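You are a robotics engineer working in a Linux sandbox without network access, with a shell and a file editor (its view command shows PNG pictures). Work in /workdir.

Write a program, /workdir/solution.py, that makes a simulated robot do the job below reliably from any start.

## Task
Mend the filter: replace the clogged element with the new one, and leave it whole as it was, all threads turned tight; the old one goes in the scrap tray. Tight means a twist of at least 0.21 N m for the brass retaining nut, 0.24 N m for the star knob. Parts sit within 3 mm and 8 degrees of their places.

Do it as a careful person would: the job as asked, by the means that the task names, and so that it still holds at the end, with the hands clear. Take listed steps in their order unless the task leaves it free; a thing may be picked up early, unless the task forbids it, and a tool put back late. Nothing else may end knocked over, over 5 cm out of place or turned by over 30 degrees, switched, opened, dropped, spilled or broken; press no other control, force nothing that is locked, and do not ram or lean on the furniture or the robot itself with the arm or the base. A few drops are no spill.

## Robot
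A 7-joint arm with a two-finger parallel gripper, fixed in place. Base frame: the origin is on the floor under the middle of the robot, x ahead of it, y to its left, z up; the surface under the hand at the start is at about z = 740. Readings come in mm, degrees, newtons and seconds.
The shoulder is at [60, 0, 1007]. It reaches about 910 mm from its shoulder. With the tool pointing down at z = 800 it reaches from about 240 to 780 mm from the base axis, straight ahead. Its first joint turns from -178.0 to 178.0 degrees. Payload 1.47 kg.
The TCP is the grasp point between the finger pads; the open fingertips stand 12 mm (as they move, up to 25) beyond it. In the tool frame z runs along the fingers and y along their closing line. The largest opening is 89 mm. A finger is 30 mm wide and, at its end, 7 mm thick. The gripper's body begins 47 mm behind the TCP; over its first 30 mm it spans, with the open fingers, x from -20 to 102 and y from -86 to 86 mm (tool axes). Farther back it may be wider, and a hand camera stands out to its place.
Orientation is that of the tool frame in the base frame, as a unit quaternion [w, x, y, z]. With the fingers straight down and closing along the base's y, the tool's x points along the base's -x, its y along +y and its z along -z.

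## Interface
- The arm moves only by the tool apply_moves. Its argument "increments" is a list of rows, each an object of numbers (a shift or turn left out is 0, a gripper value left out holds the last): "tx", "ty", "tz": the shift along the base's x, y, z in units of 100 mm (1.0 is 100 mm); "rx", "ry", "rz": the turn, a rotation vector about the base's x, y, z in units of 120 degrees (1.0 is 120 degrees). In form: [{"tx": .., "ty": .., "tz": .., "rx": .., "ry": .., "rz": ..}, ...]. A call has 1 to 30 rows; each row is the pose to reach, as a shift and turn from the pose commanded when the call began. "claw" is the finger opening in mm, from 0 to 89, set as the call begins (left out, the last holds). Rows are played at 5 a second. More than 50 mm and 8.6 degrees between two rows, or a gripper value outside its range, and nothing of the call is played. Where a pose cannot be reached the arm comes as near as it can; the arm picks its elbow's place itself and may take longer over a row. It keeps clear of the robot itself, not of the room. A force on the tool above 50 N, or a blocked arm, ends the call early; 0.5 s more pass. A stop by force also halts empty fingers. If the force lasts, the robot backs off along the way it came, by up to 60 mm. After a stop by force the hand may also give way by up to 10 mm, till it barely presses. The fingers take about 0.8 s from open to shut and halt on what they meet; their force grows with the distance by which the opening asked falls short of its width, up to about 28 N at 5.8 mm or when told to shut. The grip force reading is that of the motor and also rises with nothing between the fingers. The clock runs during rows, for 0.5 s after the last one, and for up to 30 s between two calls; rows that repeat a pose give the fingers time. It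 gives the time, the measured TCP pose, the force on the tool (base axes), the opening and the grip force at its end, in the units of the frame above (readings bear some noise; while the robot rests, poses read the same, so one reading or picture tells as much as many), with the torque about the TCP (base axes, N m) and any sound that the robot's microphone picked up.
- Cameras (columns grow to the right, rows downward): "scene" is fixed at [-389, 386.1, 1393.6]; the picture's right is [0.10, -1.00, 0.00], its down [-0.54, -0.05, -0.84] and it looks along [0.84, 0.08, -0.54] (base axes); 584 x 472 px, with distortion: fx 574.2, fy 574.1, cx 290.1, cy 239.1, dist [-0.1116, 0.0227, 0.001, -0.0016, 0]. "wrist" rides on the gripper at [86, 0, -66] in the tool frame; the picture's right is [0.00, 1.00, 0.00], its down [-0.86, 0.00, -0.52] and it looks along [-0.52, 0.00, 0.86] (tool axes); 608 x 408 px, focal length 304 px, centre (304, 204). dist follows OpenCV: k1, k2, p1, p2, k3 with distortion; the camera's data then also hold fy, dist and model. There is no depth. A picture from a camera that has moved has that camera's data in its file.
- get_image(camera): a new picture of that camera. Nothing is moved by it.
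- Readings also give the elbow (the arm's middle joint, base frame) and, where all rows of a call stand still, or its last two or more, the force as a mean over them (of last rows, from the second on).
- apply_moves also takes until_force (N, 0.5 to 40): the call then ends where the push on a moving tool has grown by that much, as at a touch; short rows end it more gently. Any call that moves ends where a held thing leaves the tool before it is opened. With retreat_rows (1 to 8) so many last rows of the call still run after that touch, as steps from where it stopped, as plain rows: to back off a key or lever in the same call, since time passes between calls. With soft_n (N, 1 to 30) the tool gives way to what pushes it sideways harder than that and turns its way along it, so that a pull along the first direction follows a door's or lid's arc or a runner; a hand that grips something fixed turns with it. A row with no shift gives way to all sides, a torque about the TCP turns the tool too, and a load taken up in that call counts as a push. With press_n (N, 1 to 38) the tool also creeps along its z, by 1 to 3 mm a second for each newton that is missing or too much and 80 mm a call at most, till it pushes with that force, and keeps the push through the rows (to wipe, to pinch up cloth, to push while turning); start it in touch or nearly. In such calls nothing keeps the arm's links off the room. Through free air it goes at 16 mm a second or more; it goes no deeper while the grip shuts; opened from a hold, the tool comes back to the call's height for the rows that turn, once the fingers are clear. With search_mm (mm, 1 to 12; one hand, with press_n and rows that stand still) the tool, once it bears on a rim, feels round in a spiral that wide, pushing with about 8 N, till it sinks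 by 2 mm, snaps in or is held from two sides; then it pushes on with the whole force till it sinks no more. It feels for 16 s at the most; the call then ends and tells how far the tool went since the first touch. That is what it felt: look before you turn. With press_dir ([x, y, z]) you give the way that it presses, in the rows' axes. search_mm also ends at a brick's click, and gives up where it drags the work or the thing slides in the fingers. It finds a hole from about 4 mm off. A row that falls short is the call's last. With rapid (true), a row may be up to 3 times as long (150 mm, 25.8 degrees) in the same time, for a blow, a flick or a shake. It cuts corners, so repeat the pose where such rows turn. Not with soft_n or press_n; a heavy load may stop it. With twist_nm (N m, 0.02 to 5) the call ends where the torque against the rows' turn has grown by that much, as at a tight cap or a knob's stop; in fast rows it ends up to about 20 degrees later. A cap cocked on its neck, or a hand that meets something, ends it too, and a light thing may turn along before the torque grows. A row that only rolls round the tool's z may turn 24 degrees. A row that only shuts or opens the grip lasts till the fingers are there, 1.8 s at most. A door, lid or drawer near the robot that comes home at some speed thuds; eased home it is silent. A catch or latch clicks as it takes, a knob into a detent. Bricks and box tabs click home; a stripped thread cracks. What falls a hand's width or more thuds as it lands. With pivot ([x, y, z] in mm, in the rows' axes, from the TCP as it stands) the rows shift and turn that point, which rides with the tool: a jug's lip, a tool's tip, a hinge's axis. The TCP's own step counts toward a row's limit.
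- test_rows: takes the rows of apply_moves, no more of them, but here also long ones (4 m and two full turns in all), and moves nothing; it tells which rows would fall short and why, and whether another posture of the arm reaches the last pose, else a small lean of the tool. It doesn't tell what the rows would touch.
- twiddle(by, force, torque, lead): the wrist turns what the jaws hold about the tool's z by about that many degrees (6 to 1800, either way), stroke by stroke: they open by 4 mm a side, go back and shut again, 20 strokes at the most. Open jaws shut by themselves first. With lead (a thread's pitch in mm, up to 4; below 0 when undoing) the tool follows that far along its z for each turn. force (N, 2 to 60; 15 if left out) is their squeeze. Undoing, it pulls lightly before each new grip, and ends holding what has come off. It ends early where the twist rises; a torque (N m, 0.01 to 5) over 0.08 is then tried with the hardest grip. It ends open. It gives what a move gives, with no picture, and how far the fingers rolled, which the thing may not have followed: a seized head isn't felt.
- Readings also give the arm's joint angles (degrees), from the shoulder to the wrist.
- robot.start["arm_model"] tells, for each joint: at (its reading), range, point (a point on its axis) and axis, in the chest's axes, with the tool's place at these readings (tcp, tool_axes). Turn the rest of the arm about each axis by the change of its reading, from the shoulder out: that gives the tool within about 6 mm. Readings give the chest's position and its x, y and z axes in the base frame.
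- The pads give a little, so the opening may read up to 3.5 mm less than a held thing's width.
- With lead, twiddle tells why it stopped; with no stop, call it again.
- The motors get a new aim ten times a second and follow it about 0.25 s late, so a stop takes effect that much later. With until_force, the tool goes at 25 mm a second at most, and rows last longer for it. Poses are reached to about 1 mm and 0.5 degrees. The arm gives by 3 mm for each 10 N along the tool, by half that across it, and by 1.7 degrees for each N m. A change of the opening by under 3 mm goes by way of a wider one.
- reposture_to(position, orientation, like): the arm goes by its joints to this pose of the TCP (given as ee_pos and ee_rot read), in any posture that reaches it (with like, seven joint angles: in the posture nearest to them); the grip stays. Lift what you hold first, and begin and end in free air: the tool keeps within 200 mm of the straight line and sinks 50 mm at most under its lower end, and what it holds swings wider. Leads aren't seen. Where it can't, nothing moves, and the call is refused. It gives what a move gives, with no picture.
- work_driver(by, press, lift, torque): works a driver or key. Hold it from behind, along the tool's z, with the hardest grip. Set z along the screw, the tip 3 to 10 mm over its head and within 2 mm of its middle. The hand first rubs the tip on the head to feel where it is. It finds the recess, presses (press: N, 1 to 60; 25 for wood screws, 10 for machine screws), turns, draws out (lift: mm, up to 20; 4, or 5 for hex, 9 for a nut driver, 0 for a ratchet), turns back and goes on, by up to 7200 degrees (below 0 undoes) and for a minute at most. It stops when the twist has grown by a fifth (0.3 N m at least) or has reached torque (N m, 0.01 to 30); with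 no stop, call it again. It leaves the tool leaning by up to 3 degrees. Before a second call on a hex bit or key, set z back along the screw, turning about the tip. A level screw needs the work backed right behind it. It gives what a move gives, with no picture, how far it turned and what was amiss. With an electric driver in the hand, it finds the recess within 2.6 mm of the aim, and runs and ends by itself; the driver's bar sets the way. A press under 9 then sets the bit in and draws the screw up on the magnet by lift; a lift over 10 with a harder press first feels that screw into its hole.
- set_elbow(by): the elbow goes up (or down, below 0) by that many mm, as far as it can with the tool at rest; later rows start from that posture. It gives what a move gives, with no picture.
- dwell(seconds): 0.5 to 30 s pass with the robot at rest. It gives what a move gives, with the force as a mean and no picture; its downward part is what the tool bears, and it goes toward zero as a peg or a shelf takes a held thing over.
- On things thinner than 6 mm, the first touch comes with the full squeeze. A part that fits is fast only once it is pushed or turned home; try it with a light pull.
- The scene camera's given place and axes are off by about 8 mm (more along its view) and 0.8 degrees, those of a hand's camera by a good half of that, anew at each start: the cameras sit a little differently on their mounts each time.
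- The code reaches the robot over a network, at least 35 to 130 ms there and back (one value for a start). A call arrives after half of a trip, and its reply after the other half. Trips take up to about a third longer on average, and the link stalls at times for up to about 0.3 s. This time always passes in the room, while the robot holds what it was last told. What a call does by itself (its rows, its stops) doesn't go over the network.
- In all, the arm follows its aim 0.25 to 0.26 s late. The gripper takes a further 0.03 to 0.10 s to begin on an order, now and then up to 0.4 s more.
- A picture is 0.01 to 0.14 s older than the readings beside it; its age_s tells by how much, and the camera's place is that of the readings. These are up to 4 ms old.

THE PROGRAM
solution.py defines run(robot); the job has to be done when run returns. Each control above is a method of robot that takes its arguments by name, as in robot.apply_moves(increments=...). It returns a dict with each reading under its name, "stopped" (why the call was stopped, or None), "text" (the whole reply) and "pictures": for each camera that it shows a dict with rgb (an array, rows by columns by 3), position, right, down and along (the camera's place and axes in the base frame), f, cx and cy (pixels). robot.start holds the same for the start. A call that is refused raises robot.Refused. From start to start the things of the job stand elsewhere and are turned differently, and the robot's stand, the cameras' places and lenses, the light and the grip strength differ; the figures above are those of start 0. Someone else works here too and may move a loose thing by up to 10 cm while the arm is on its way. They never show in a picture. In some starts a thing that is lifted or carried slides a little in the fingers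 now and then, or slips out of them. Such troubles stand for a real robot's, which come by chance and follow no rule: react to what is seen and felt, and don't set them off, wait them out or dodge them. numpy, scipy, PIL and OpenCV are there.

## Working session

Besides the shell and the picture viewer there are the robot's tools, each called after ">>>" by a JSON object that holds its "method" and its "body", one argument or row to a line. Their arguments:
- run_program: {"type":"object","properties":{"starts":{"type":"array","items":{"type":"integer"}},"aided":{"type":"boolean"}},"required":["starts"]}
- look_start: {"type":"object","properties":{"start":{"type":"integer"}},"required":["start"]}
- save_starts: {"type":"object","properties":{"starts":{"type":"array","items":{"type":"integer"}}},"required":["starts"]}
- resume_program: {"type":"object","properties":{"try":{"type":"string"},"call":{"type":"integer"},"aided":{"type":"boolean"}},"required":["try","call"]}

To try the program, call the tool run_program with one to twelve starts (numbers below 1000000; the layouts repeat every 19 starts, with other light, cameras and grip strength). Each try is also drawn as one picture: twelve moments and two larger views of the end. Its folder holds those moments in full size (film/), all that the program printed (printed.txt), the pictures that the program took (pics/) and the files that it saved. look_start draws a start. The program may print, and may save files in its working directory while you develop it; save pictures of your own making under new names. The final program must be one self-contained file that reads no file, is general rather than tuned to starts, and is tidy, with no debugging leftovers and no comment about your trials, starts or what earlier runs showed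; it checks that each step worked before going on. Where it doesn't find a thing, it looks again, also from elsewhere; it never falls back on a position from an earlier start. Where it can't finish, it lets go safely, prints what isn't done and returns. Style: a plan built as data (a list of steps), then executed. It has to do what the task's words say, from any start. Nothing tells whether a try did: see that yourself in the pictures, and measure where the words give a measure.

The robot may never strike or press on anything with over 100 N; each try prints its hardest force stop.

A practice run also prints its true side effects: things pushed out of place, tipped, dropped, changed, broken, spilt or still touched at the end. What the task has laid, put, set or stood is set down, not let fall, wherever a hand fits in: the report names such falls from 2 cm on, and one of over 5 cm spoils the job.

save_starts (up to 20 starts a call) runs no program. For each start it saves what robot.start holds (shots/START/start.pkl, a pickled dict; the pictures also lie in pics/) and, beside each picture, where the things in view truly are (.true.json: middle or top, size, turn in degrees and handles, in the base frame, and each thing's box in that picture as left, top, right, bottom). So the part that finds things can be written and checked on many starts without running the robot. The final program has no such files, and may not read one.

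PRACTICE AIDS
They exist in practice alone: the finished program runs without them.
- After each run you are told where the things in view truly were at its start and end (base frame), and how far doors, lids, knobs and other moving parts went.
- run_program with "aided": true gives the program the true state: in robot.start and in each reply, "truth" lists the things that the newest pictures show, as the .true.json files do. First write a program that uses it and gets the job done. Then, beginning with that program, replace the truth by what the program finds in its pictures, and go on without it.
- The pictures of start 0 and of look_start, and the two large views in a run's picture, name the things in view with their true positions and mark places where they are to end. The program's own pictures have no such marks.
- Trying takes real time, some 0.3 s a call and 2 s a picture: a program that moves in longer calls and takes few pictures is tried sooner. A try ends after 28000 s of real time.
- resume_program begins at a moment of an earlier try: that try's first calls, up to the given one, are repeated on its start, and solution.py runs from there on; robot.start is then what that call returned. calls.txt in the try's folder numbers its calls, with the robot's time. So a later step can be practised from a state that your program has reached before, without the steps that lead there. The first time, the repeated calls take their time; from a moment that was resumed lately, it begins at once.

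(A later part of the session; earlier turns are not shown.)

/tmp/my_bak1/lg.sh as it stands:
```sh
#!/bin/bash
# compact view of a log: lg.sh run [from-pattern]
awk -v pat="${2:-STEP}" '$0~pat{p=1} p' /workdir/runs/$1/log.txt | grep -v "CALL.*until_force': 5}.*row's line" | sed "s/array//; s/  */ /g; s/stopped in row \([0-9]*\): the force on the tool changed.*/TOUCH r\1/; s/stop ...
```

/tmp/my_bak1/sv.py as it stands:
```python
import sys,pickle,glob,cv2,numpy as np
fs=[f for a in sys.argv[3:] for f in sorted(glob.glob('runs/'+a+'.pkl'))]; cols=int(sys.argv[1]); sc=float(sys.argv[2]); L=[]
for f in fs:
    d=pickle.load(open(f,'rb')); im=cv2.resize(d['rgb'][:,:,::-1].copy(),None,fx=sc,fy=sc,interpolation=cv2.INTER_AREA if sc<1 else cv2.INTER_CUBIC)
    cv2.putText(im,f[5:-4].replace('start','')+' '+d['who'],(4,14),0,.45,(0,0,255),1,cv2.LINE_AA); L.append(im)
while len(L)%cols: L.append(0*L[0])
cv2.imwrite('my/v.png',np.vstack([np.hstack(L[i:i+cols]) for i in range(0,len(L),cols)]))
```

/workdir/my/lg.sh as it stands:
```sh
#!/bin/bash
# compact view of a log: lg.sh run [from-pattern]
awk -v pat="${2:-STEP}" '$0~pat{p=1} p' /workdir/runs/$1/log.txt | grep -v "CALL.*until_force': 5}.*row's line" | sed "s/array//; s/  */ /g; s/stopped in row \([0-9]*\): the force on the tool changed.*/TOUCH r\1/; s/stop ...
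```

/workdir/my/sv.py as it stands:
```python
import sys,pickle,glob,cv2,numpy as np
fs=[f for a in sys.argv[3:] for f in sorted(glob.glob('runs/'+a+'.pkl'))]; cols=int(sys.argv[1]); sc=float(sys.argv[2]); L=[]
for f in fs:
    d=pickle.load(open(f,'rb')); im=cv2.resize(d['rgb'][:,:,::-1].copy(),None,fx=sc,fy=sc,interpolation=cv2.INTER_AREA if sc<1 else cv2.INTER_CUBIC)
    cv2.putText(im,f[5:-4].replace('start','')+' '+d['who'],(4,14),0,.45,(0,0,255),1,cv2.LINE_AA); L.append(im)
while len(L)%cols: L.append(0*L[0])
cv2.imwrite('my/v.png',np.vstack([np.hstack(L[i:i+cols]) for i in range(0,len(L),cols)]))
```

View /workdir/start0/pics/000_scene.png

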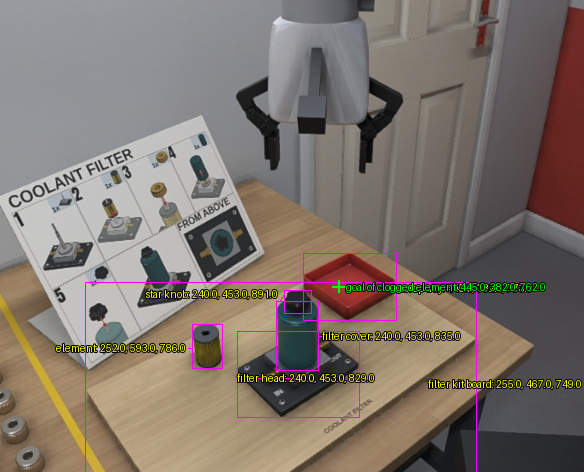

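```bash
cd /workdir; ls runs/015_start1/v*.pkl | wc -l; python3 my/sv.py 7 0.45 '015_start1/v0[0-4]*'; my/lg.sh 015_start1 | cut -c1-200 | head -150
```

```text
49
 ==== STEP find the filter
[2 t1] housing (([451.8, 194.8, 758. ]), -90.2) 0.51
[3 t1] CALL reposture_to [451.3, 194.4, 1120.1] F [0.2, 0.3, 0.3] T -0.02 gap 88.8 | None | 
[5 t6] housing (([436.8, 200.5, 758. ]), -88.6) 0.48
[15 t24] calibrated [439.9 200.16 756.82] -89.99 [ 89.45 5.2 -71.67] [440.0, 200.0, 835.0]
[15 t24] ==== STEP find the new element and the tray
[17 t28] v7 recognise tray True [0.94] err [ 2.1 -1.6 -1.3] tilt 0.0/0 [196.8 97.2 -0.1]
[17 t28] v7 recognise new True [0.73, 'rod0.04'] err [-0.2 2.2 -1.3] tilt 0.0/0 [-241. 62. -0.1]
[17 t28] ==== STEP unscrew the star knob
[18 t32] grasp knob [439.9 200.2 906.8] wrist -8 lean 0
[20 t35] v8 recognise knob True ['rod0.91'] err [-0.1 0.2 -0.7] tilt 0.0/0 [ 0. 0. 122.]
[20 t35] grasp knob [439.9 200.2 906.8] wrist 10 lean 0
[23 t40] v9 recognise knob True ['rod0.87'] err [-0.1 0.2 0.7] tilt 0.0/0 [ 0. 0. 123.4]
[28 t48] stroke knob 216 {} False h 124.0 F [-0.5 0.9 -1. ] T -0.05 gap 34.1
[34 t58] stroke knob 216 {} False h 124.6 F [-0.4 -0.9 0.5] T 0.01 gap 34.3
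[40 t67] stroke knob 216 {} False h 125.2 F [-2.4 -1.6 3.8] T -0.04 gap 34.0
[46 t77] stroke knob 216 {} False h 125.8 F [-1.2 -0.3 -0.2] T 0.0 gap 33.8
[52 t87] stroke knob 216 {} False h 126.4 F [-0.1 -1.2 0.5] T -0.02 gap 34.1
[58 t97] stroke knob 216 {} False h 127.0 F [-2.5 -1.6 0.5] T -0.07 gap 33.8
[64 t107] stroke knob 216 {} False h 127.6 F [-0.5 0.4 0.3] T 0.0 gap 33.9
[70 t116] stroke knob 216 {} False h 128.0 F [ 0.4 -0.7 0.3] T -0.05 gap 34.3
[76 t126] stroke knob 216 {} False h 128.0 F [ 0.5 -0.3 -0.3] T 0.01 gap 33.7
[82 t136] stroke knob 216 {} False h 128.0 F [-1. -0.4 1.8] T 0.01 gap 34.0
[88 t146] stroke knob 216 {} False h 128.0 F [0.3 0. 0.8] T -0.03 gap 34.1
[90 t148] rest [-150. -68. 11.] 0 0
[92 t153] v10 inspect knob 0.92 was (([-0.2, -0. , 28.5]), -0.1) now [-0.4 0.3 28.1] 0.2 err [ 0.4 -0.1 -0.8] tilt 0.2/0 gap 34.1
[94 t155]  {'until_force': 3} [371.5, 349.9, 785.2] F [-0.3, -0.6, -0.1] T 0.0 gap 34.1 | TOUCH r5
[97 t160] v11 recognise knob True [0.79] err [ 0.9 -0.1 -0.8] tilt 0.0/0 [-149.7 -68. -0.1]
[97 t160] ==== STEP lift the cover off
[98 t162] grasp cover [439.9 200.2 868.8] wrist 4 lean 0
[100 t168] v12 recognise cover True ['rod0.89'] err [-0.1 0.2 -1.1] tilt 0.0/0 [ 0. 0. 32.1]
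[100 t168] grasp cover [439.9 200.2 868.9] wrist 4 lean 0
[103 t174] v13 recognise cover True ['rod0.83'] err [-0.1 0.2 -0. ] tilt 0.0/0 [ 0. 0. 33.2]
[105 t181] rest [-100. 130. 45.] 0 0
[107 t185] v14 inspect cover 0.91 was (([ 0. , 0.1, 78.7]), -0.0) now [ 0.7 0.4 79. ] 0.6 err [ 0.3 -0.2 -0.2] tilt 0.5/0 gap 58.0
[109 t187]  {'until_force': 3} [570.2, 300.3, 837.0] F [-0.2, 0.3, 0.2] T 0.03 gap 58.0 | TOUCH r6
[112 t192] v15 recognise cover True [0.9] err [-0.2 -0.4 -1. ] tilt 0.0/0 [-99.4 129.9 0.1]
[112 t192] ==== STEP unscrew the retaining nut
[113 t194] grasp nut [439.9 200.2 879.3] wrist 4 lean 0
[115 t198] v16 recognise nut True ['rod0.77'] err [-0.1 0.2 -0.4] tilt 0.0/0 [ 0. 0. 94.2]
[115 t198] grasp nut [439.9 200.2 879.6] wrist 4 lean 0
[118 t204] v17 recognise nut True ['rod0.80'] err [-0.1 0.2 -0.1] tilt 0.0/0 [ 0. 0. 94.6]
[123 t213] stroke nut 216 {} False h 95.5 F [ 0.7 0.5 -4. ] T 0.02 gap 30.7
[129 t223] stroke nut 216 {} False h 96.4 F [0.2 0.4 0. ] T 0.05 gap 31.6
[135 t233] stroke nut 216 {} False h 97.3 F [ 0.9 -0.3 0.7] T 0.01 gap 32.1
[141 t242] stroke nut 216 {} False h 98.2 F [-0.6 -0.8 0.4] T -0.02 gap 31.7
[147 t252] stroke nut 216 {} False h 99.1 F [1.2 0.6 0.4] T -0.05 gap 31.5
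[153 t262] stroke nut 216 {} False h 100.0 F [-0.1 0.2 -0.2] T 0.03 gap 30.7
[159 t271] stroke nut 216 {} False h 100.9 F [ 0. 0.5 -0.3] T 0.02 gap 31.3
[165 t281] stroke nut 216 {} False h 101.8 F [-0.5 -0.1 -0.1] T -0.04 gap 32.1
[171 t291] stroke nut 216 {} False h 102.7 F [0.2 0.2 0.3] T 0.02 gap 31.8
[177 t301] stroke nut 216 {} False h 103.0 F [0.4 0. 0.7] T -0.02 gap 31.7
[183 t311] stroke nut 216 {} False h 103.0 F [ 0.1 0.1 -0.9] T -0.02 gap 30.7
[185 t314] rest [ 75. 130. 8.] 0 0
[187 t320] v18 inspect nut 0.92 was (([-0. , -0. , 27.6]), 0.1) now [-1.3 0.2 27.9] -0.2 err [-0.9 -0.2 -1.7] tilt 0.5/0 gap 30.7
[189 t322]  {'until_force': 3} [571.5, 125.7, 784.8] F [-0.3, -0.5, 0.5] T -0.02 gap 30.7 | TOUCH r5
[192 t327] v19 recognise nut True [0.91] err [-0.7 -0.4 -0.6] tilt 0.0/0 [ 74.6 131.4 0. ]
[192 t327] ==== STEP put the clogged element in the scrap tray
[193 t328] grasp old [439.9 200.2 857.8] wrist 4 lean 0
[195 t334] v20 recognise old True ['rod0.83'] err [-0.1 0.2 -0.9] tilt 0.0/0 [ 0. 0. 38.2]
[195 t334] grasp old [439.9 200.2 858.1] wrist 4 lean 0
[198 t340] v21 recognise old True ['rod0.86'] err [-0.1 0.2 -1.2] tilt 0.0/0 [ 0. 0. 38.]
[202 t351] v22 recognise tray True [0.62] err [-1.3 -1.4 -1.6] tilt 0.0/0 [196.5 93.8 -0.4]
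[202 t351] rest [197. 94. 32.] 0 0
[204 t353] v23 inspect old 0.9 was (([-0.1, -0.1, 63.6]), 0.0) now [-1.8 0.2 63.4] -2.2 err [-1. -0.2 -0.9] tilt 2.2/0 gap 39.6
[206 t355]  {'until_force': 3} [534.4, 4.0, 824.8] F [0.6, 0.8, 0.3] T -0.01 gap 39.6 | TOUCH r5
[209 t359] v24 recognise old True [0.89] err [ 0.2 -0.2 -1.4] tilt 0.0/0 [196.4 95.2 3.8]
[210 t359] v25 recognise tray True [0.7] err [-0.9 -1.2 -1.7] tilt 0.0/0 [196.4 94.2 -0.6]
[210 t359] ==== STEP put the new element on
[211 t362] grasp new [501.8 441.2 819.7] wrist 2 lean 0
[213 t366] v26 recognise new True [0.85] err [-0.4 -0.1 -1.5] tilt 0.0/0 [-238.8 61.8 -0.3]
[213 t366] grasp new [501.6 438.9 819.5] wrist 4 lean 0
[216 t370] v27 recognise new True [0.91] err [-1.4 -1. -1.9] tilt 0.0/0 [-237.8 60.7 -0.7]
[220 t378] v28 inspect new 0.92 was (([-1.9, -0.1, 63.4]), -0.2) now [-3.4 0. 63.8] -2.3 err [-0. -2.2 -2.5] tilt 2.1/0 gap 38.8
[222 t379]  {'until_force': 4} [440.1, 200.0, 927.3] F [0.2, -2.1, 0.7] T -0.02 gap 38.8 | TOUCH r12
[223 t382]  {'press_n': 6, 'search_mm': 4} [439.9, 199.1, 857.9] F [-0.6, -0.1, 3.4] T 0.04 gap 38.8 | None |  the tool went since the first touch: [-0.1, -1.4, -69.5]
[224 t391]  {'until_force': 4} [439.7, 199.1, 857.9] F [0.1, 0.0, 0.8] T 0.01 gap 38.8 | TOUCH r2
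[227 t395] v29 recognise new True ['rod0.68'] err [-0.1 0.2 -0.2] tilt 0.0/0 [ 0. 0. 39.]
[227 t395] ==== STEP put the retaining nut on
[228 t396] grasp nut [571.3 125.6 785.4] wrist -4 lean 0
[230 t401] v30 recognise nut True [0.9] err [-1. -0.8 -0.6] tilt 0.0/0 [ 74.9 131.1 0.1]
[230 t401] grasp nut [571. 125.2 785.4] wrist -4 lean 0
[233 t406] v31 recognise nut True [0.94] err [-0.5 -0.5 0.1] tilt 0.0/0 [ 74.7 131.6 0.7]
[237 t414] v32 inspect nut 0.94 was (([ 1.1, -0.1, 28. ]), -0.1) now [ 0.3 0.2 28.3] 0.3 err [-0.2 -0.3 -1.4] tilt 0.5/0 gap 31.3
[239 t415]  {'until_force': 4} [440.1, 200.0, 892.2] F [0.3, -1.6, 0.3] T 0.03 gap 31.3 | TOUCH r12
[240 t418]  {'press_n': 6, 'search_mm': 4} [436.7, 199.5, 887.8] F [2.3, -2.6, 8.5] T -0.03 gap 30.7 | None |  the tool went since the first touch: [-3.0, -0.2, -0.5]
[241 t435]  {'until_force': 4} [436.7, 199.5, 887.8] F [-0.1, -0.2, 1.1] T -0.01 gap 30.7 | TOUCH r2
[244 t440] v33 recognise nut True ['rod0.33', 0.75, 'rod0.33'] err [-0.1 -4.8 -8.7] tilt 0.0/0 [ 4.9 -3. 95. ]
[244 t440] ==== STEP turn the retaining nut tight
[245 t442] grasp nut [436.9 195.2 880.3] wrist -3 lean 0
[247 t447] v34 recognise nut True ['rod0.63'] err [2.9 0.2 3.5] tilt 0.0/0 [ 0. 0. 107.2]
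[247 t447] grasp nut [439.9 200.2 892.5] wrist 4 lean 0
[247 t447] grasp nut [439.9 200.2 892.5] wrist 4 lean 0
[249 t453] v35 recognise nut True ['rod0.65'] err [2.9 0.2 4.2] tilt 0.0/0 [ 0. 0. 107.8]
[249 t453] grasp nut [439.9 200.2 893.2] wrist 4 lean 0
[252 t458] v36 recognise nut True ['rod0.77'] err [2.9 0.2 1.6] tilt 0.0/0 [ 0. 0. 105.3]
[257 t464]  {'press_n': 3, 'twist_nm': 0.15} [437.1, 202.1, 889.0] F [-5.3, 1.6, 1.9] T 0.0 gap 31.8 | None | 
[257 t468] stroke nut -216 {'pace': 12, 'press_n': 3, 'twist_nm': 0.15} False h 104.4 F [-5.3 1.6 1.9] T 0.0 gap 31.8
[263 t477] stroke nut -216 {'pace': 22, 'twist_nm': 0.12} False h 103.5 F [-7.5 0.6 1.7] T 0.04 gap 31.3
[268 t487] stroke nut -216 {'pace': 22, 'twist_nm': 0.12} False h 102.6 F [-6.4 2. 2.3] T 0.01 gap 31.0
[273 t495] stroke nut -216 {'pace': 22, 'twist_nm': 0.12} False h 101.7 F [-6.3 1.5 -0.5] T 0.06 gap 30.8
[278 t504] stroke nut -216 {'pace': 22, 'twist_nm': 0.12} False h 100.8 F [-4.4 0. 0.7] T 0.01 gap 30.7
[283 t513] stroke nut -216 {'pace': 22, 'twist_nm': 0.12} False h 99.9 F [-5.9 -1.6 2.1] T 0.01 gap 30.6
[288 t522] stroke nut -216 {'pace': 22, 'twist_nm': 0.12} False h 99.0 F [-4.8 -0.5 3.2] T 0.02 gap 31.3
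[293 t531] stroke nut -216 {'pace': 22, 'twist_nm': 0.12} False h 98.1 F [-5. -0.8 2.3] T -0.01 gap 31.3
[298 t540] stroke nut -216 {'pace': 22, 'twist_nm': 0.12} False h 97.2 F [-5.3 0.8 0.7] T 0.02 gap 31.1
[303 t549] stroke nut -216 {'pace': 22, 'twist_nm': 0.12} False h 96.3 F [-4.7 1.6 1.3] T 0.03 gap 31.8
[308 t555]  {'twist_nm': 0.12} [438.2, 199.0, 881.1] F [-1.3, 0.6, 0.2] T -0.04 gap 32.2 | TWIST r7
[308 t557] stroke nut -216 {'pace': 8, 'twist_nm': 0.12} True h 95.4 F [-1.3 0.6 0.2] T -0.04 gap 32.2
0.12 0.24 0.29 0.45 [319 t568] v37 recognise nut True ['rod0.60'] err [ 1.9 -0.8 0.4] tilt 0.0/0 [ 0. 0. 95.1]
[319 t568] ==== STEP put the cover on
[320 t569] grasp cover [569.8 299.6 837. ] wrist 1 lean 0
[322 t572] v38 recognise cover True [0.9] err [ 0.2 -0.4 -1.1] tilt 0.0/0 [-99.4 130.3 0.1]
[322 t572] grasp cover [570.2 299.6 836.9] wrist 0 lean 0
[325 t576] v39 recognise cover True [0.93] err [ 0. -0.3 -0.4] tilt 0.0/0 [-99.5 130.1 0.7]
[329 t585] v40 inspect cover 0.86 was (([-0.3, 0. , 79.2]), 0.1) now [ 1.1 0.3 79. ] 0.9 err [ 0.3 -0.1 -0.2] tilt 0.9/0 gap 58.1
[331 t587]  {'until_force': 4} [439.6, 200.2, 892.1] F [0.5, 0.3, -1.9] T 0.01 gap 58.1 | TOUCH r25
[332 t592]  {'press_n': 6, 'search_mm': 4} [438.9, 200.0, 868.8] F [-0.7, -1.3, 0.2] T -0.01 gap 58.1 | stopped in row 5: it sank and bears again, or is held from two sides
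[333 t596]  {'until_force': 4} [438.7, 200.1, 868.8] F [-0.1, 0.4, 1.1] T -0.01 gap 58.1 | TOUCH r2
[336 t601] v41 recognise cover True ['rod0.77'] err [ 0.9 0.2 -0.6] tilt 0.0/0 [ 0. 0. 32.6]
[336 t601] ==== STEP put the star knob on
[337 t602] grasp knob [371.9 349.9 784.7] wrist 0 lean 0
[339 t606] v42 recognise knob True [0.79] err [-0.1 -0.2 -0.7] tilt 0.0/0 [-149.7 -67.9 -0.1]
[339 t606] grasp knob [371.9 349.8 784.8] wrist 0 lean 0
[342 t610] v43 recognise knob True [0.82] err [-0.4 -0. -0.6] tilt 0.0/0 [-149.8 -68.3 0.1]
[346 t619] v44 inspect knob 0.95 was (([-0.7, 0. , 27.8]), 0.1) now [-1. 0.4 27.3] -0.8 err [ 0.2 0.2 -1. ] tilt 1.0/2 gap 34.2
[348 t620]  {'until_force': 4} [439.1, 201.5, 925.5] F [-0.7, 0.0, 1.0] T 0.04 gap 34.2 | TOUCH r4
[349 t622]  {'press_n': 6, 'search_mm': 4} [438.4, 200.9, 912.9] F [0.3, 0.5, 1.1] T -0.01 gap 34.0 | stopped in row 6: it sank and bears again, or is held from two sides
[350 t625]  {'until_force': 4} [438.4, 200.9, 912.9] F [-0.1, -0.6, 0.4] T -0.03 gap 34.0 | TOUCH r2
[353 t629] v45 recognise knob True ['rod0.90'] err [ 1.9 -0.8 -2.1] tilt 0.0/0 [ 0. 0. 126.6]
[353 t629] ==== STEP turn the star knob tight
[354 t630] grasp knob [439.9 200.2 911.4] wrist 9 lean 0
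[356 t635] v46 recognise knob True ['rod0.92'] err [ 1.9 -0.8 0.7] tilt 0.0/0 [ 0. 0. 129.4]
[356 t635] grasp knob [439.9 200.2 914.2] wrist 9 lean 0
[359 t640] v47 recognise knob True ['rod0.85'] err [ 1.9 -0.8 1.3] tilt 0.0/0 [ 0. 0. 129.9]
[364 t645]  {'press_n': 3, 'twist_nm': 0.15} [438.4, 201.5, 913.5] F [-5.2, 0.5, 2.7] T 0.07 gap 33.9 | None | 
[364 t649] stroke knob -216 {'pace': 12, 'press_n': 3, 'twist_nm': 0.15} False h 129.3 F [-5.2 0.5 2.7] T 0.07 gap 33.9
[370 t660] stroke knob -216 {'pace': 22, 'twist_nm': 0.12} False h 128.7 F [-5.8 7.6 1.1] T 0.04 gap 34.0
[375 t669] stroke knob -216 {'pace': 22, 'twist_nm': 0.12} False h 128.1 F [-3.8 4.5 2. ] T 0.05 gap 34.1
[380 t677] stroke knob -216 {'pace': 22, 'twist_nm': 0.12} False h 127.5 F [-5.8 1.3 1.8] T 0.03 gap 34.1
[385 t687] stroke knob -216 {'pace': 22, 'twist_nm': 0.12} False h 126.9 F [-0.7 3. 0.1] T 0.02 gap 34.1
[390 t695] stroke knob -216 {'pace': 22, 'twist_nm': 0.12} False h 126.3 F [-4.7 1.7 0.2] T 0.06 gap 34.0
[395 t704] stroke knob -216 {'pace': 22, 'twist_nm': 0.12} False h 125.7 F [-1.2 3.2 0.1] T 0.04 gap 34.2
[400 t713] stroke knob -216 {'pace': 22, 'twist_nm': 0.12} False h 125.1 F [-1.4 3.7 0.3] T 0.02 gap 34.0
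[405 t722] stroke knob -216 {'pace': 22, 'twist_nm': 0.12} False h 124.5 F [-3.6 2.1 1. ] T 0.01 gap 34.0
[410 t731] stroke knob -216 {'pace': 22, 'twist_nm': 0.12} False h 123.9 F [-2.2 4.2 0.1] T 0.07 gap 34.1
[415 t737]  {'twist_nm': 0.12} [440.0, 200.0, 908.7] F [0.1, 1.0, 0.7] T -0.07 gap 34.0 | TWIST r2
[415 t738] stroke knob -216 {'pace': 22, 'twist_nm': 0.12} True h 123.3 F [0.1 1. 0.7] T -0.07 gap 34.0
0.14 0.12 0.28 0.32 0.32 0.43 [428 t750] v48 recognise knob True ['rod0.92'] err [ 0.9 -0.8 -0.7] tilt 0.0/0 [ 0. 0. 122.]
[428 t750] ==== STEP check the result with the hand clear
```

View /workdir/my/v.png

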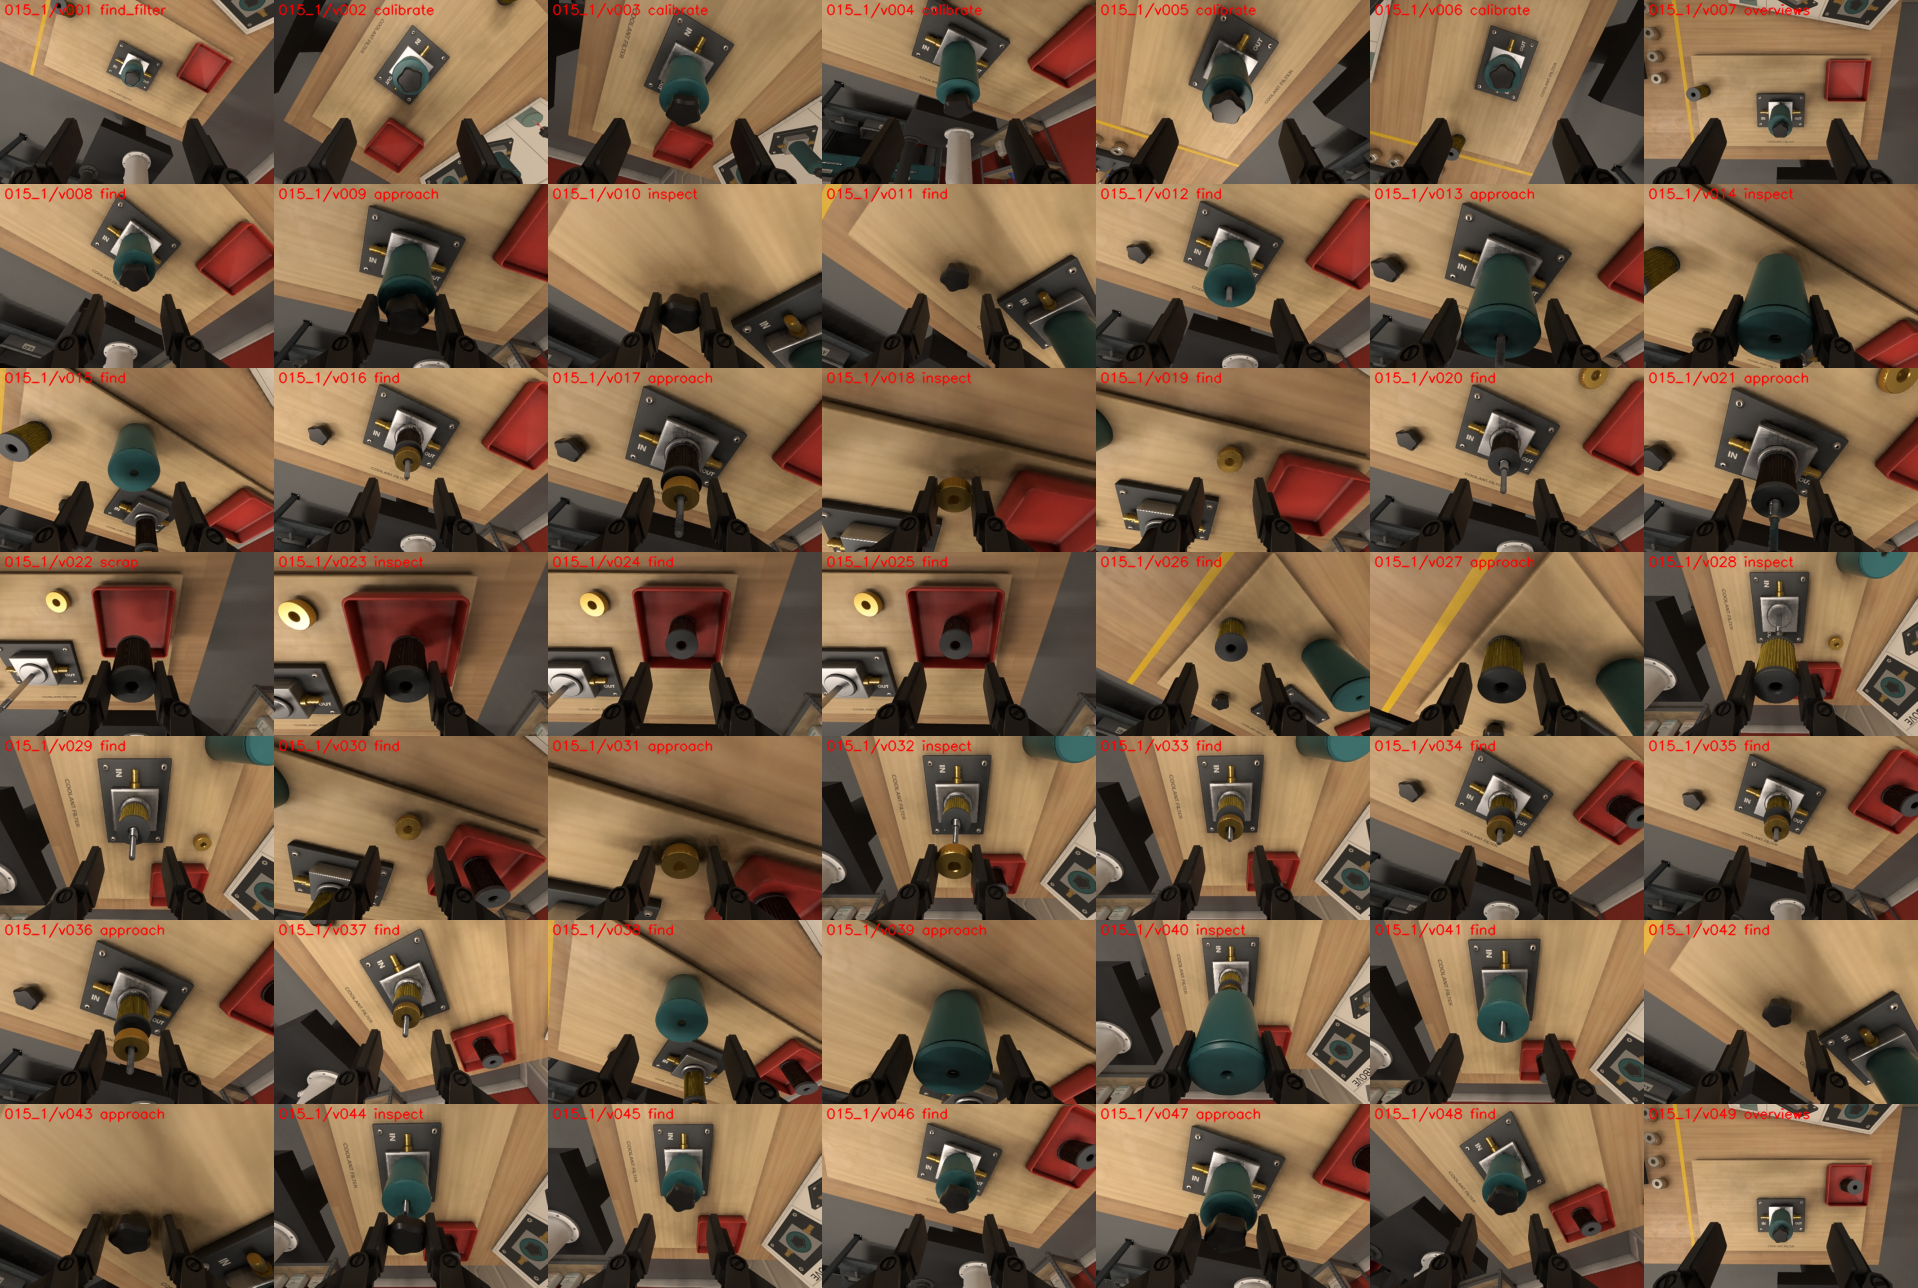

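```bash
cd /workdir; my/lg.sh 015_start2 | grep -v stroke | cut -c1-190 | head -120; ls runs/015_start2/v*.pkl | wc -l
```

```text
 ==== STEP find the filter
[2 t1] housing (([317.8, 389.5, 758. ]), -44.9) 0.54
[3 t1] CALL reposture_to [317.9, 389.3, 1119.9] F [-0.6, -0.6, 0.3] T -0.01 gap 88.8 | None | 
[5 t6] housing (([310.1, 381.2, 758. ]), -45.6) 0.6
[15 t24] calibrated [311.11 381.94 757.89] -45.26 [ 89.82 -1.96 -67.56] [311.0, 382.0, 835.0]
[15 t24] ==== STEP find the new element and the tray
[17 t29] v7 recognise tray True [0.88] err [ 2.9 -1. -0.2] tilt 0.0/0 [197.4 97. -0.1]
[17 t29] v7 recognise new True [0.67, 'rod0.05'] err [ 1.4 1.2 -0.2] tilt 90.0/90 [-207.6 203.4 2. ]
[17 t29] ==== STEP unscrew the star knob
[18 t33] grasp knob [311.1 381.9 907.9] wrist 12 lean 0
[20 t36] v8 recognise knob True ['rod0.94'] err [ 0.1 -0.1 0.4] tilt 0.0/0 [ 0. 0. 122.]
[20 t36] grasp knob [311.1 381.9 907.9] wrist -4 lean 0
[23 t42] v9 recognise knob True ['rod0.82'] err [ 0.1 -0.1 0.4] tilt 0.0/0 [ 0. 0. 122.]
[90 t152] rest [-150. 64. 12.] 0 0
[92 t158] v10 inspect knob 0.91 was (([ 0.5, -0. , 28.4]), -0.1) now [ 0.4 -0.1 28.7] -0.2 err [0.2 0.1 0.1] tilt 0.2/0 gap 33.9
[94 t160]  {'until_force': 3} [250.6, 532.8, 787.1] F [0.4, -0.2, -0.4] T 0.01 gap 33.9 | TOUCH r6
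[97 t165] v11 recognise knob True [0.77] err [-0.3 0.1 0.4] tilt 0.0/0 [-150. 63.5 0. ]
[97 t165] ==== STEP lift the cover off
[98 t167] grasp cover [311.1 381.9 869.9] wrist 0 lean 0
[100 t174] v12 recognise cover True ['rod0.83'] err [ 0.1 -0.1 0.6] tilt 0.0/0 [ 0. 0. 32.7]
[100 t174] grasp cover [311.1 381.9 870.6] wrist 0 lean 0
[103 t180] v13 recognise cover True ['rod0.78'] err [ 0.1 -0.1 0.7] tilt 0.0/0 [ 0. 0. 32.8]
[105 t187] rest [175. -90. 45.] 0 0
[107 t191] v14 inspect cover 0.78 was (([ 0.9, -0.1, 81.5]), -0.1) now [ 1. -0.2 81.6] 0.2 err [-0.4 -0.2 0.9] tilt 0.1/0 gap 56.6
[109 t193]  {'until_force': 3} [369.7, 194.2, 840.3] F [-1.2, 0.1, 1.0] T 0.05 gap 56.6 | TOUCH r6
[112 t198] v15 recognise cover True [0.77] err [-0.1 0.5 0. ] tilt 0.0/0 [174.5 -90.2 0.2]
[112 t198] ==== STEP unscrew the retaining nut
[113 t200] grasp nut [311.1 381.9 880.4] wrist 0 lean 0
[115 t206] v16 recognise nut True ['rod0.78'] err [ 0.1 -0.1 1.3] tilt 0.0/0 [ 0. 0. 94.9]
[115 t206] grasp nut [311.1 381.9 881.3] wrist 0 lean 0
[118 t212] v17 recognise nut True ['rod0.62'] err [ 0.1 -0.1 1. ] tilt 0.0/0 [ 0. 0. 94.6]
[185 t324] rest [ 50. 130. 8.] 0 0
[186 t324]  {} [386.3, 414.7, 940.3] F [0.7, -1.3, 0.1] T 0.03 gap 0.2 | stopped in row 13: the held thing left the tool
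[186 t327] PRINT unscrew the retaining nut: the retaining nut slipped out of the fingers
[190 t331] v18 recognise nut True [0.9, 'rod0.00'] err [-0.5 0.9 0.3] tilt 0.0/180 [26.8 85.2 -0.1]
[190 t331] grasp nut [390.5 422.9 786.3] wrist -2 lean 0
[192 t335] v19 recognise nut True [0.91] err [0.9 2. 0.1] tilt 0.0/180 [27. 87. -0.3]
[192 t335] grasp nut [391.9 424. 786.1] wrist -3 lean 0
[195 t339] v20 recognise nut True [0.9] err [ 1.6 3.1 -0.2] tilt 0.0/180 [26.7 88.3 -0.5]
[197 t343] rest [ 50. 130. 8.] 0 0
[199 t345] v21 inspect nut 0.88 was (([ 2.3, 0.1, 29.2]), -0.1) now [ 0.4 0.1 31.4] 1.7 err [ 0.7 1.2 -3.4] tilt 1.7/180 gap 31.3
[201 t346]  {'until_force': 3} [437.7, 437.5, 786.4] F [0.0, 0.1, -0.4] T 0.0 gap 31.3 | TOUCH r7
[204 t351] v22 recognise nut True [0.89] err [0.9 2.3 0.1] tilt 0.0/180 [ 49.2 129.7 -0.3]
[204 t351] ==== STEP put the clogged element in the scrap tray
[205 t353] grasp old [311.1 381.9 858.9] wrist 0 lean 0
[207 t358] v23 recognise old True ['rod0.76'] err [ 0.1 -0.1 0.5] tilt 0.0/0 [ 0. 0. 38.6]
[207 t358] grasp old [311.1 381.9 859.5] wrist 0 lean 0
[210 t365] v24 recognise old True ['rod0.82'] err [ 0.1 -0.1 -0. ] tilt 0.0/0 [ 0. 0. 38.1]
[214 t376] v25 recognise tray True [0.64] err [-1.4 -0.8 -0.4] tilt 0.0/0 [194.2 94. -0.3]
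[214 t376] rest [194. 94. 32.] 0 0
[216 t378] v26 inspect old 0.92 was (([-0.2, 0.1, 63.7]), -0.1) now [-1.2 -0.1 63.4] -1.9 err [-0.4 -0.3 0.2] tilt 1.9/0 gap 39.4
[218 t380]  {'until_force': 3} [514.4, 309.5, 826.2] F [-0.1, 0.0, 0.1] T -0.02 gap 39.4 | TOUCH r5
[221 t384] v27 recognise old True [0.92] err [ 0.4 0. -0.1] tilt 0.0/0 [194.9 94.5 4. ]
[222 t384] v28 recognise tray True [0.7] err [ 0. -1.4 -0.9] tilt 0.0/0 [195.6 94.7 -0.8]
[222 t384] ==== STEP put the new element on
[223 t386] grasp new [313.7 676.8 769.5] wrist 25 lean -140
[225 t390] v29 recognise new True [0.81] err [ 0.5 0.8 -0.4] tilt 90.0/90 [-207.2 202.5 1.7]
[225 t390] grasp new [313.3 676. 769.3] wrist 24 lean -140
[228 t395] v30 recognise new True [0.85] err [0.3 0.1 0.1] tilt 90.0/90 [-207.1 201.8 2.2]
[230 t398] rest [-150. -68. 28.] 0 0
[232 t404] v31 inspect new 0.9 was (([25.1, 0.3, 44.2]), 40.1) now [23.3 0.2 45.7] 39.5 err [-0.6 -1.2 -0.3] tilt 0.5/180 gap 38.8
[235 t409] rest [-150. -68. 28.] 0 0
[237 t410] v32 inspect new 0.82 was (([23.3, 0.2, 45.7]), 39.5) now [15.6 0.3 39.9] 34.9 err [-0.2 -2.3 0.6] tilt 4.6/180 gap 38.6
[239 t412]  {'until_force': 3} [158.3, 451.1, 801.5] F [0.6, -0.3, 0.4] T -0.02 gap 38.6 | TOUCH r5
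[242 t417] v33 recognise new True [0.78] err [-0.3 -3. -0.3] tilt 0.0/180 [-152.1 -66.7 -0.2]
[243 t419] grasp new [156.7 443. 820.7] wrist 0 lean 0
[245 t421] v34 recognise new True [0.85] err [-0.1 -0.2 -0.5] tilt 0.0/180 [-154. -64.6 -0.3]
[245 t421] grasp new [156.9 445.8 820.5] wrist 0 lean 0
[248 t426] v35 recognise new True [0.88] err [-0.3 -1.2 -0.6] tilt 0.0/180 [-153.3 -65.4 -0.5]
[252 t433] v36 inspect new 0.89 was (([-0.4, -0.1, 62. ]), 0.1) now [-3.5 -0.1 62.5] -3.6 err [ 1.7 -1.5 -0.9] tilt 3.5/180 gap 38.5
[254 t435]  {'until_force': 4} [311.8, 380.9, 928.3] F [2.6, -1.9, 1.1] T 0.02 gap 38.5 | TOUCH r12
[255 t438]  {'press_n': 6, 'search_mm': 4} [312.2, 380.4, 863.8] F [0.6, 1.1, 0.1] T 0.0 gap 38.5 | None |  the tool went since the first touch: [0.3, -1.0, -64.5]
[256 t448]  {'until_force': 4} [312.6, 380.6, 857.8] F [0.5, 0.2, 0.3] T 0.02 gap 38.5 | TOUCH r3
[259 t452] v37 recognise new True ['rod0.75'] err [ 0.1 -0.1 1.1] tilt 0.0/180 [ 0. 0. 39.2]
[259 t452] ==== STEP put the retaining nut on
[260 t453] grasp nut [437.9 438.3 786.1] wrist -5 lean 0
[262 t458] v38 recognise nut True [0.89] err [0.9 2.7 0.1] tilt 0.0/180 [ 49. 130. -0.3]
[262 t458] grasp nut [437.9 438.7 786.1] wrist 3 lean 0
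[265 t464] v39 recognise nut True [0.89] err [2. 3.6 0.1] tilt 0.0/180 [ 49.1 131.4 -0.3]
[268 t467]  {} [326.9, 387.0, 941.8] F [-0.3, 1.0, 0.9] T 0.01 gap 0.1 | stopped in row 19: the held thing left the tool
[268 t472] PRINT put the retaining nut on: the retaining nut slipped out of the fingers
[272 t476] v40 recognise nut True [0.86, 'rod0.00'] err [-1.2 -0.3 0.3] tilt 0.0/180 [ 27.7 121.4 -0.1]
[272 t476] grasp nut [416.8 447.7 786.3] wrist -3 lean 0
[274 t482] v41 recognise nut True [0.89] err [1.9 1.5 0.1] tilt 0.0/180 [ 28.5 124.8 -0.3]
[274 t482] grasp nut [419.9 449.5 786.1] wrist -6 lean 0
[277 t486] v42 recognise nut True [0.76] err [0.3 0. 0.6] tilt 180.0/180 [ 28.5 122.7 17.2]
[279 t490] rest [ 50. 130. 8.] -90 -180
[281 t494] v43 inspect nut 0.93 was (([-2. , -0. , 10.8]), -179.9) now [-2.3 -0.2 10.8] -177.8 err [-0.3 0.3 0.8] tilt 178.0/180 gap 32.0
[283 t495]  {'until_force': 3} [437.1, 440.0, 786.2] F [-0.1, -1.5, 0.9] T -0.02 gap 32.0 | TOUCH r5
[286 t500] v44 recognise nut True [0.87] err [-2.3 1.8 0.1] tilt 0.0/180 [ 47.3 130. -0.3]
[287 t502] grasp nut [436.7 439.8 786.1] wrist 4 lean 0
[289 t506] v45 recognise nut True [0.88] err [1.5 1.8 0.1] tilt 0.0/180 [ 50. 132.7 -0.3]
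[289 t506] grasp nut [440.5 439.8 786.1] wrist -5 lean 0
[292 t511] v46 recognise nut True [0.89] err [2.5 3.3 0.1] tilt 0.0/180 [ 49.6 134.4 -0.3]
[296 t520] v47 inspect nut 0.91 was (([ 2.2, 0. , 29.3]), -0.1) now [ 0.8 0.2 31.2] 2.9 err [-1.7 1.5 -2. ] tilt 3.0/180 gap 31.5
[298 t521]  {'until_force': 4} [311.0, 382.0, 896.0] F [-1.4, 0.4, -1.2] T 0.01 gap 31.5 | TOUCH r13
[299 t524]  {'press_n': 6, 'search_mm': 4} [309.8, 383.4, 880.7] F [-0.8, 0.5, 0.5] T -0.03 gap 31.5 | stopped in row 6: it sank and bears again, or is held from two sides
[303 t533] v48 recognise nut True ['rod0.54', 0.75, 'rod0.54'] err [-2.8 1.7 1.6] tilt 0.0/180 [-3.3 -0.8 95.2]
[303 t533] ==== STEP turn the retaining nut tight
[304 t535] grasp nut [308.2 383.7 881.6] wrist 3 lean 0
[306 t540] v49 recognise nut True ['rod0.58'] err [ 0.1 -0.1 0.4] tilt 0.0/180 [ 0. 0. 94.]
[306 t540] PRINT turn the retaining nut tight: the retaining nut lies where the hand cannot get at it
[310 t551] PRINT turn the retaining nut tight: the retaining nut lies where the hand cannot get at it
[314 t562] PRINT turn the retaining nut tight: the retaining nut lies where the hand cannot get at it
[319 t572] PRINT Not done: turn the retaining nut tight; put the cover on; put the star knob on; turn the star knob tight; check the result with the hand clear
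[319 t572] PRINT t 572.0 calls 319 pics 49
49
```

```bash
cd /workdir; for r in 014_start0 015_start1 015_start3 015_start5 015_start9 015_start10 015_start14 015_start7; do echo "## $r"; my/lg.sh $r "put the new" | grep -E "inspect|search_mm|until_force': 4|PRINT|STEP put" | sed "s/was .* now//; s/{'press_n': 6, 'search_mm': 4}/SEARCH/; s/{'until_force': 4}/D/; s/the tool went since the first touch//; s/stopped in row//; s/ T -\?[0-9.]* gap [0-9.]*//; s/: it sank.*/ sank/" | grep -v STEP | cut -c1-130; done
```

```text
## 014_start0
[220 t370] v28 inspect new 0.9  [-3.5 0.2 64.1] -2.7 err [ 2. -1.1 -1.8] tilt 2.9/1 gap 39.7
[222 t372]  D [241.3, 452.0, 928.2] F [0.1, -0.2, 0.7] | TOUCH r13
[223 t375]  SEARCH [241.5, 452.1, 858.8] F [0.9, -1.6, 6.0] | None |  : [1.0, -0.8, -0.2]
[224 t400]  D [240.4, 451.7, 858.8] F [0.1, 0.5, 0.3] | TOUCH r1
[237 t423] v32 inspect nut 0.94  [-0.6 0.2 28.8] -0.2 err [ 1.2 -0.2 0.1] tilt 0.1/1 gap 32.1
[239 t425]  D [240.4, 452.9, 889.9] F [0.1, 0.6, 0.4] | TOUCH r13
[327 t580] v39 inspect cover 0.87  [-0.2 0.1 79.9] 0.6 err [-0.5 0.5 0.1] tilt 0.4/0 gap 58.1
[329 t581]  D [240.1, 453.2, 870.4] F [-0.1, 0.1, -0.7] | TOUCH r30
[342 t610] v43 inspect knob 0.97  [-0.9 0.2 28.6] -0.4 err [ 0.5 -0. -0.4] tilt 0.4/3 gap 34.5
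[344 t612]  D [240.0, 453.3, 914.9] F [2.5, 6.4, -1.8] | TOUCH r6
[427 t744] PRINT The filter has its new element and both threads are tight.
[427 t744] PRINT t 744.0 calls 427 pics 48
## 015_start1
[220 t378] v28 inspect new 0.92  [-3.4 0. 63.8] -2.3 err [-0. -2.2 -2.5] tilt 2.1/0 gap 38.8
[222 t379]  D [440.1, 200.0, 927.3] F [0.2, -2.1, 0.7] | TOUCH r12
[223 t382]  SEARCH [439.9, 199.1, 857.9] F [-0.6, -0.1, 3.4] | None |  : [-0.1, -1.4, -69.5]
[224 t391]  D [439.7, 199.1, 857.9] F [0.1, 0.0, 0.8] | TOUCH r2
[237 t414] v32 inspect nut 0.94  [ 0.3 0.2 28.3] 0.3 err [-0.2 -0.3 -1.4] tilt 0.5/0 gap 31.3
[239 t415]  D [440.1, 200.0, 892.2] F [0.3, -1.6, 0.3] | TOUCH r12
[240 t418]  SEARCH [436.7, 199.5, 887.8] F [2.3, -2.6, 8.5] | None |  : [-3.0, -0.2, -0.5]
[241 t435]  D [436.7, 199.5, 887.8] F [-0.1, -0.2, 1.1] | TOUCH r2
[329 t585] v40 inspect cover 0.86  [ 1.1 0.3 79. ] 0.9 err [ 0.3 -0.1 -0.2] tilt 0.9/0 gap 58.1
[331 t587]  D [439.6, 200.2, 892.1] F [0.5, 0.3, -1.9] | TOUCH r25
[332 t592]  SEARCH [438.9, 200.0, 868.8] F [-0.7, -1.3, 0.2] |  5 sank
[333 t596]  D [438.7, 200.1, 868.8] F [-0.1, 0.4, 1.1] | TOUCH r2
[346 t619] v44 inspect knob 0.95  [-1. 0.4 27.3] -0.8 err [ 0.2 0.2 -1. ] tilt 1.0/2 gap 34.2
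[348 t620]  D [439.1, 201.5, 925.5] F [-0.7, 0.0, 1.0] | TOUCH r4
[349 t622]  SEARCH [438.4, 200.9, 912.9] F [0.3, 0.5, 1.1] |  6 sank
[350 t625]  D [438.4, 200.9, 912.9] F [-0.1, -0.6, 0.4] | TOUCH r2
[431 t755] PRINT The filter has its new element and both threads are tight.
[431 t755] PRINT t 754.7 calls 431 pics 49
## 015_start3
[220 t377] v28 inspect new 0.9  [-1.7 -0.1 63. ] -2.2 err [ 0. -1.5 -0.7] tilt 2.2/0 gap 38.9
[222 t379]  D [440.1, 99.1, 928.4] F [0.2, -2.2, 1.2] | TOUCH r12
[223 t382]  SEARCH [439.7, 98.8, 860.7] F [1.0, -3.3, -0.4] | None |  : [-0.1, -0.9, -67.6]
[224 t391]  D [439.3, 98.8, 858.1] F [1.0, -0.9, 0.6] | TOUCH r2
[237 t415] v32 inspect nut 0.95  [ 0.3 0.1 28. ] -0.0 err [-0.3 -1.1 -0.9] tilt 0.4/0 gap 32.2
[239 t417]  D [440.0, 99.4, 888.4] F [-0.6, 0.0, 0.7] | TOUCH r13
[325 t568] v39 inspect cover 0.84  [ 1.6 0.1 78.4] 0.9 err [0.1 0.8 0.1] tilt 0.8/0 gap 56.6
[327 t570]  D [440.1, 100.2, 868.9] F [0.1, -1.0, -0.7] | TOUCH r30
[340 t598] v43 inspect knob 0.93  [ 1.3 0.1 30.4] 0.9 err [0.4 0.3 0.4] tilt 0.9/2 gap 34.3
[342 t600]  D [439.3, 99.9, 916.3] F [-1.1, -0.6, 0.2] | TOUCH r6
[420 t728] PRINT The filter has its new element and both threads are tight.
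[420 t728] PRINT t 727.9 calls 420 pics 48
## 015_start5
[220 t382] v28 inspect new 0.89  [-3.4 -0.2 64.3] -3.0 err [-0.3 -2.1 -0.2] tilt 2.8/1 gap 39.6
[222 t383]  D [440.1, 99.7, 929.0] F [0.6, -0.2, -0.1] | TOUCH r13
[223 t386]  SEARCH [440.4, 99.0, 860.0] F [0.2, -1.0, -0.1] |  5 sank
[224 t404]  D [440.6, 99.0, 860.0] F [0.9, -0.5, 0.3] | TOUCH r2
[237 t426] v32 inspect nut 0.96  [-1.7 0. 28.2] 0.0 err [-0.6 -0.6 0.6] tilt 0.2/1 gap 32.0
[239 t427]  D [440.0, 101.7, 889.8] F [0.5, 0.0, 0.4] | TOUCH r13
[330 t585] v39 inspect cover 0.81  [ 1.8 0.1 79.4] 0.5 err [0.1 0.3 1.3] tilt 0.6/0 gap 56.8
[332 t587]  D [440.2, 99.0, 870.8] F [-0.2, -0.2, 1.2] | TOUCH r30
[345 t614] v43 inspect knob 0.96  [-0.3 0.1 26.8] -0.7 err [ 0.3 -0.1 0.9] tilt 0.8/2 gap 34.4
[347 t616]  D [440.2, 100.1, 913.8] F [-0.4, -0.3, 1.1] | TOUCH r7
[423 t748] PRINT The filter has its new element and both threads are tight.
[423 t748] PRINT t 748.2 calls 423 pics 48
## 015_start9
[220 t382] v28 inspect new 0.89  [-11.9 -0. 50.5] -17.5 err [-0.8 -0.5 -1. ] tilt 2.5/0 gap 39.2
[235 t406] v32 inspect new 0.9  [-3.3 -0.3 63.2] -3.1 err [ 0.9 -1.9 -2.2] tilt 3.0/0 gap 38.5
[237 t407]  D [276.1, 487.7, 928.7] F [0.1, -1.1, -0.6] | TOUCH r12
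[238 t410]  SEARCH [276.6, 486.9, 861.3] F [0.8, 0.7, 0.5] | None |  : [-0.1, -1.3, -67.4]
[239 t419]  D [276.8, 487.1, 858.1] F [-0.5, 0.5, 1.3] | TOUCH r2
[252 t441] v36 inspect nut 0.94  [-0.2 -0. 29.6] 0.2 err [ 0.9 -1.4 -1.1] tilt 0.2/1 gap 32.1
[254 t443]  D [276.2, 487.6, 889.6] F [-0.6, -0.2, 0.4] | TOUCH r13
[342 t590] v43 inspect cover 0.84  [ 1.3 -0.2 79.3] 0.7 err [-0.3 0. -0.9] tilt 0.8/0 gap 57.9
[344 t592]  D [276.5, 488.3, 891.6] F [0.2, -0.6, -1.7] | TOUCH r26
[345 t598]  SEARCH [275.4, 488.6, 868.5] F [3.7, -11.6, 8.3] | None |  : [-1.2, 0.4, -0.7]
[346 t617]  D [275.1, 488.5, 868.3] F [-0.4, -1.0, 1.5] | TOUCH r2
[359 t639] v47 inspect knob 0.96  [-0.7 -0.1 27.6] -0.4 err [ 0.3 -0.3 -1. ] tilt 0.7/0 gap 33.9
[361 t641]  D [275.3, 488.1, 912.8] F [0.6, 0.3, 0.4] | TOUCH r6
[445 t777] PRINT The filter has its new element and both threads are tight.
[445 t777] PRINT t 776.6 calls 445 pics 52
## 015_start10
[243 t405] v34 inspect new 0.93  [21.9 -0.1 46.6] 39.0 err [-2. -0.3 0.7] tilt 1.0/180 gap 38.4
[258 t428] v38 inspect new 0.9  [-2.8 0.2 64.1] -3.1 err [ 2.3 -1.6 -1.3] tilt 3.0/180 gap 39.4
[260 t430]  D [170.6, 522.4, 928.8] F [0.3, 0.4, -0.9] | TOUCH r13
[261 t433]  SEARCH [170.2, 521.7, 858.6] F [0.9, 1.1, -0.3] |  5 sank
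[262 t448]  D [170.2, 521.7, 858.6] F [0.5, 0.6, 0.7] | TOUCH r1
[275 t470] v42 inspect nut 0.96  [-0.6 0.2 28.7] 0.0 err [ 1. -0.3 0. ] tilt 0.3/0 gap 31.1
[277 t472]  D [169.5, 523.4, 889.4] F [0.1, -0.2, -0.3] | TOUCH r13
[364 t620] v49 inspect cover 0.8  [ 0.2 0.3 79.3] 0.8 err [0.2 0.5 0.8] tilt 0.5/0 gap 57.2
[366 t622]  D [168.5, 523.6, 869.6] F [0.4, 0.3, -0.2] | TOUCH r30
[379 t649] v53 inspect knob 0.96  [-0.9 0.1 27.9] -0.5 err [0.8 0. 0.3] tilt 0.6/2 gap 34.4
[381 t651]  D [169.5, 523.7, 913.8] F [-0.1, -0.4, -0.1] | TOUCH r6
[464 t783] PRINT The filter has its new element and both threads are tight.
[464 t783] PRINT t 782.7 calls 464 pics 58
## 015_start14
[220 t384] v28 inspect new 0.9  [-12. 0. 51.8] -17.3 err [ 0.1 -1.4 0.1] tilt 2.6/0 gap 39.0
[235 t407] v32 inspect new 0.91  [-3.6 0. 64.2] -2.9 err [ 1.7 -1.6 -1.3] tilt 2.9/0 gap 39.0
[237 t409]  D [205.7, 558.6, 928.3] F [-0.1, -1.2, -0.4] | TOUCH r13
[238 t412]  SEARCH [204.9, 558.6, 859.2] F [-0.5, -0.2, 1.5] |  5 sank
[239 t420]  D [205.2, 558.9, 859.2] F [-0.3, -0.8, -0.1] | TOUCH r1
[252 t442] v36 inspect nut 0.95  [-1.2 -0. 28.9] -0.3 err [ 1. -0.9 -0.3] tilt 0.2/1 gap 30.8
[254 t443]  D [204.5, 559.1, 893.8] F [0.2, 0.7, -0.4] | TOUCH r12
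[255 t446]  SEARCH [205.2, 556.1, 889.6] F [-0.4, 3.2, 4.4] | None |  : [0.1, -2.7, -0.4]
[256 t464]  D [205.2, 556.1, 889.6] F [-0.8, -0.2, 0.5] | TOUCH r2
[259 t468] PRINT put the retaining nut on: the retaining nut does not sit on the filter
[272 t492] PRINT put the retaining nut on: the retaining nut does not come free
[304 t548] PRINT put the retaining nut on: the fingers do not get round the retaining nut
[309 t556] PRINT Not done: put the retaining nut on; turn the retaining nut tight; put the cover on; put the star knob on; turn th
[309 t556] PRINT t 556.2 calls 309 pics 51
## 015_start7
[102 t244] PRINT Not done: unscrew the star knob; lift the cover off; unscrew the retaining nut; put the clogged element in the sc
[102 t244] PRINT t 243.7 calls 102 pics 10
```

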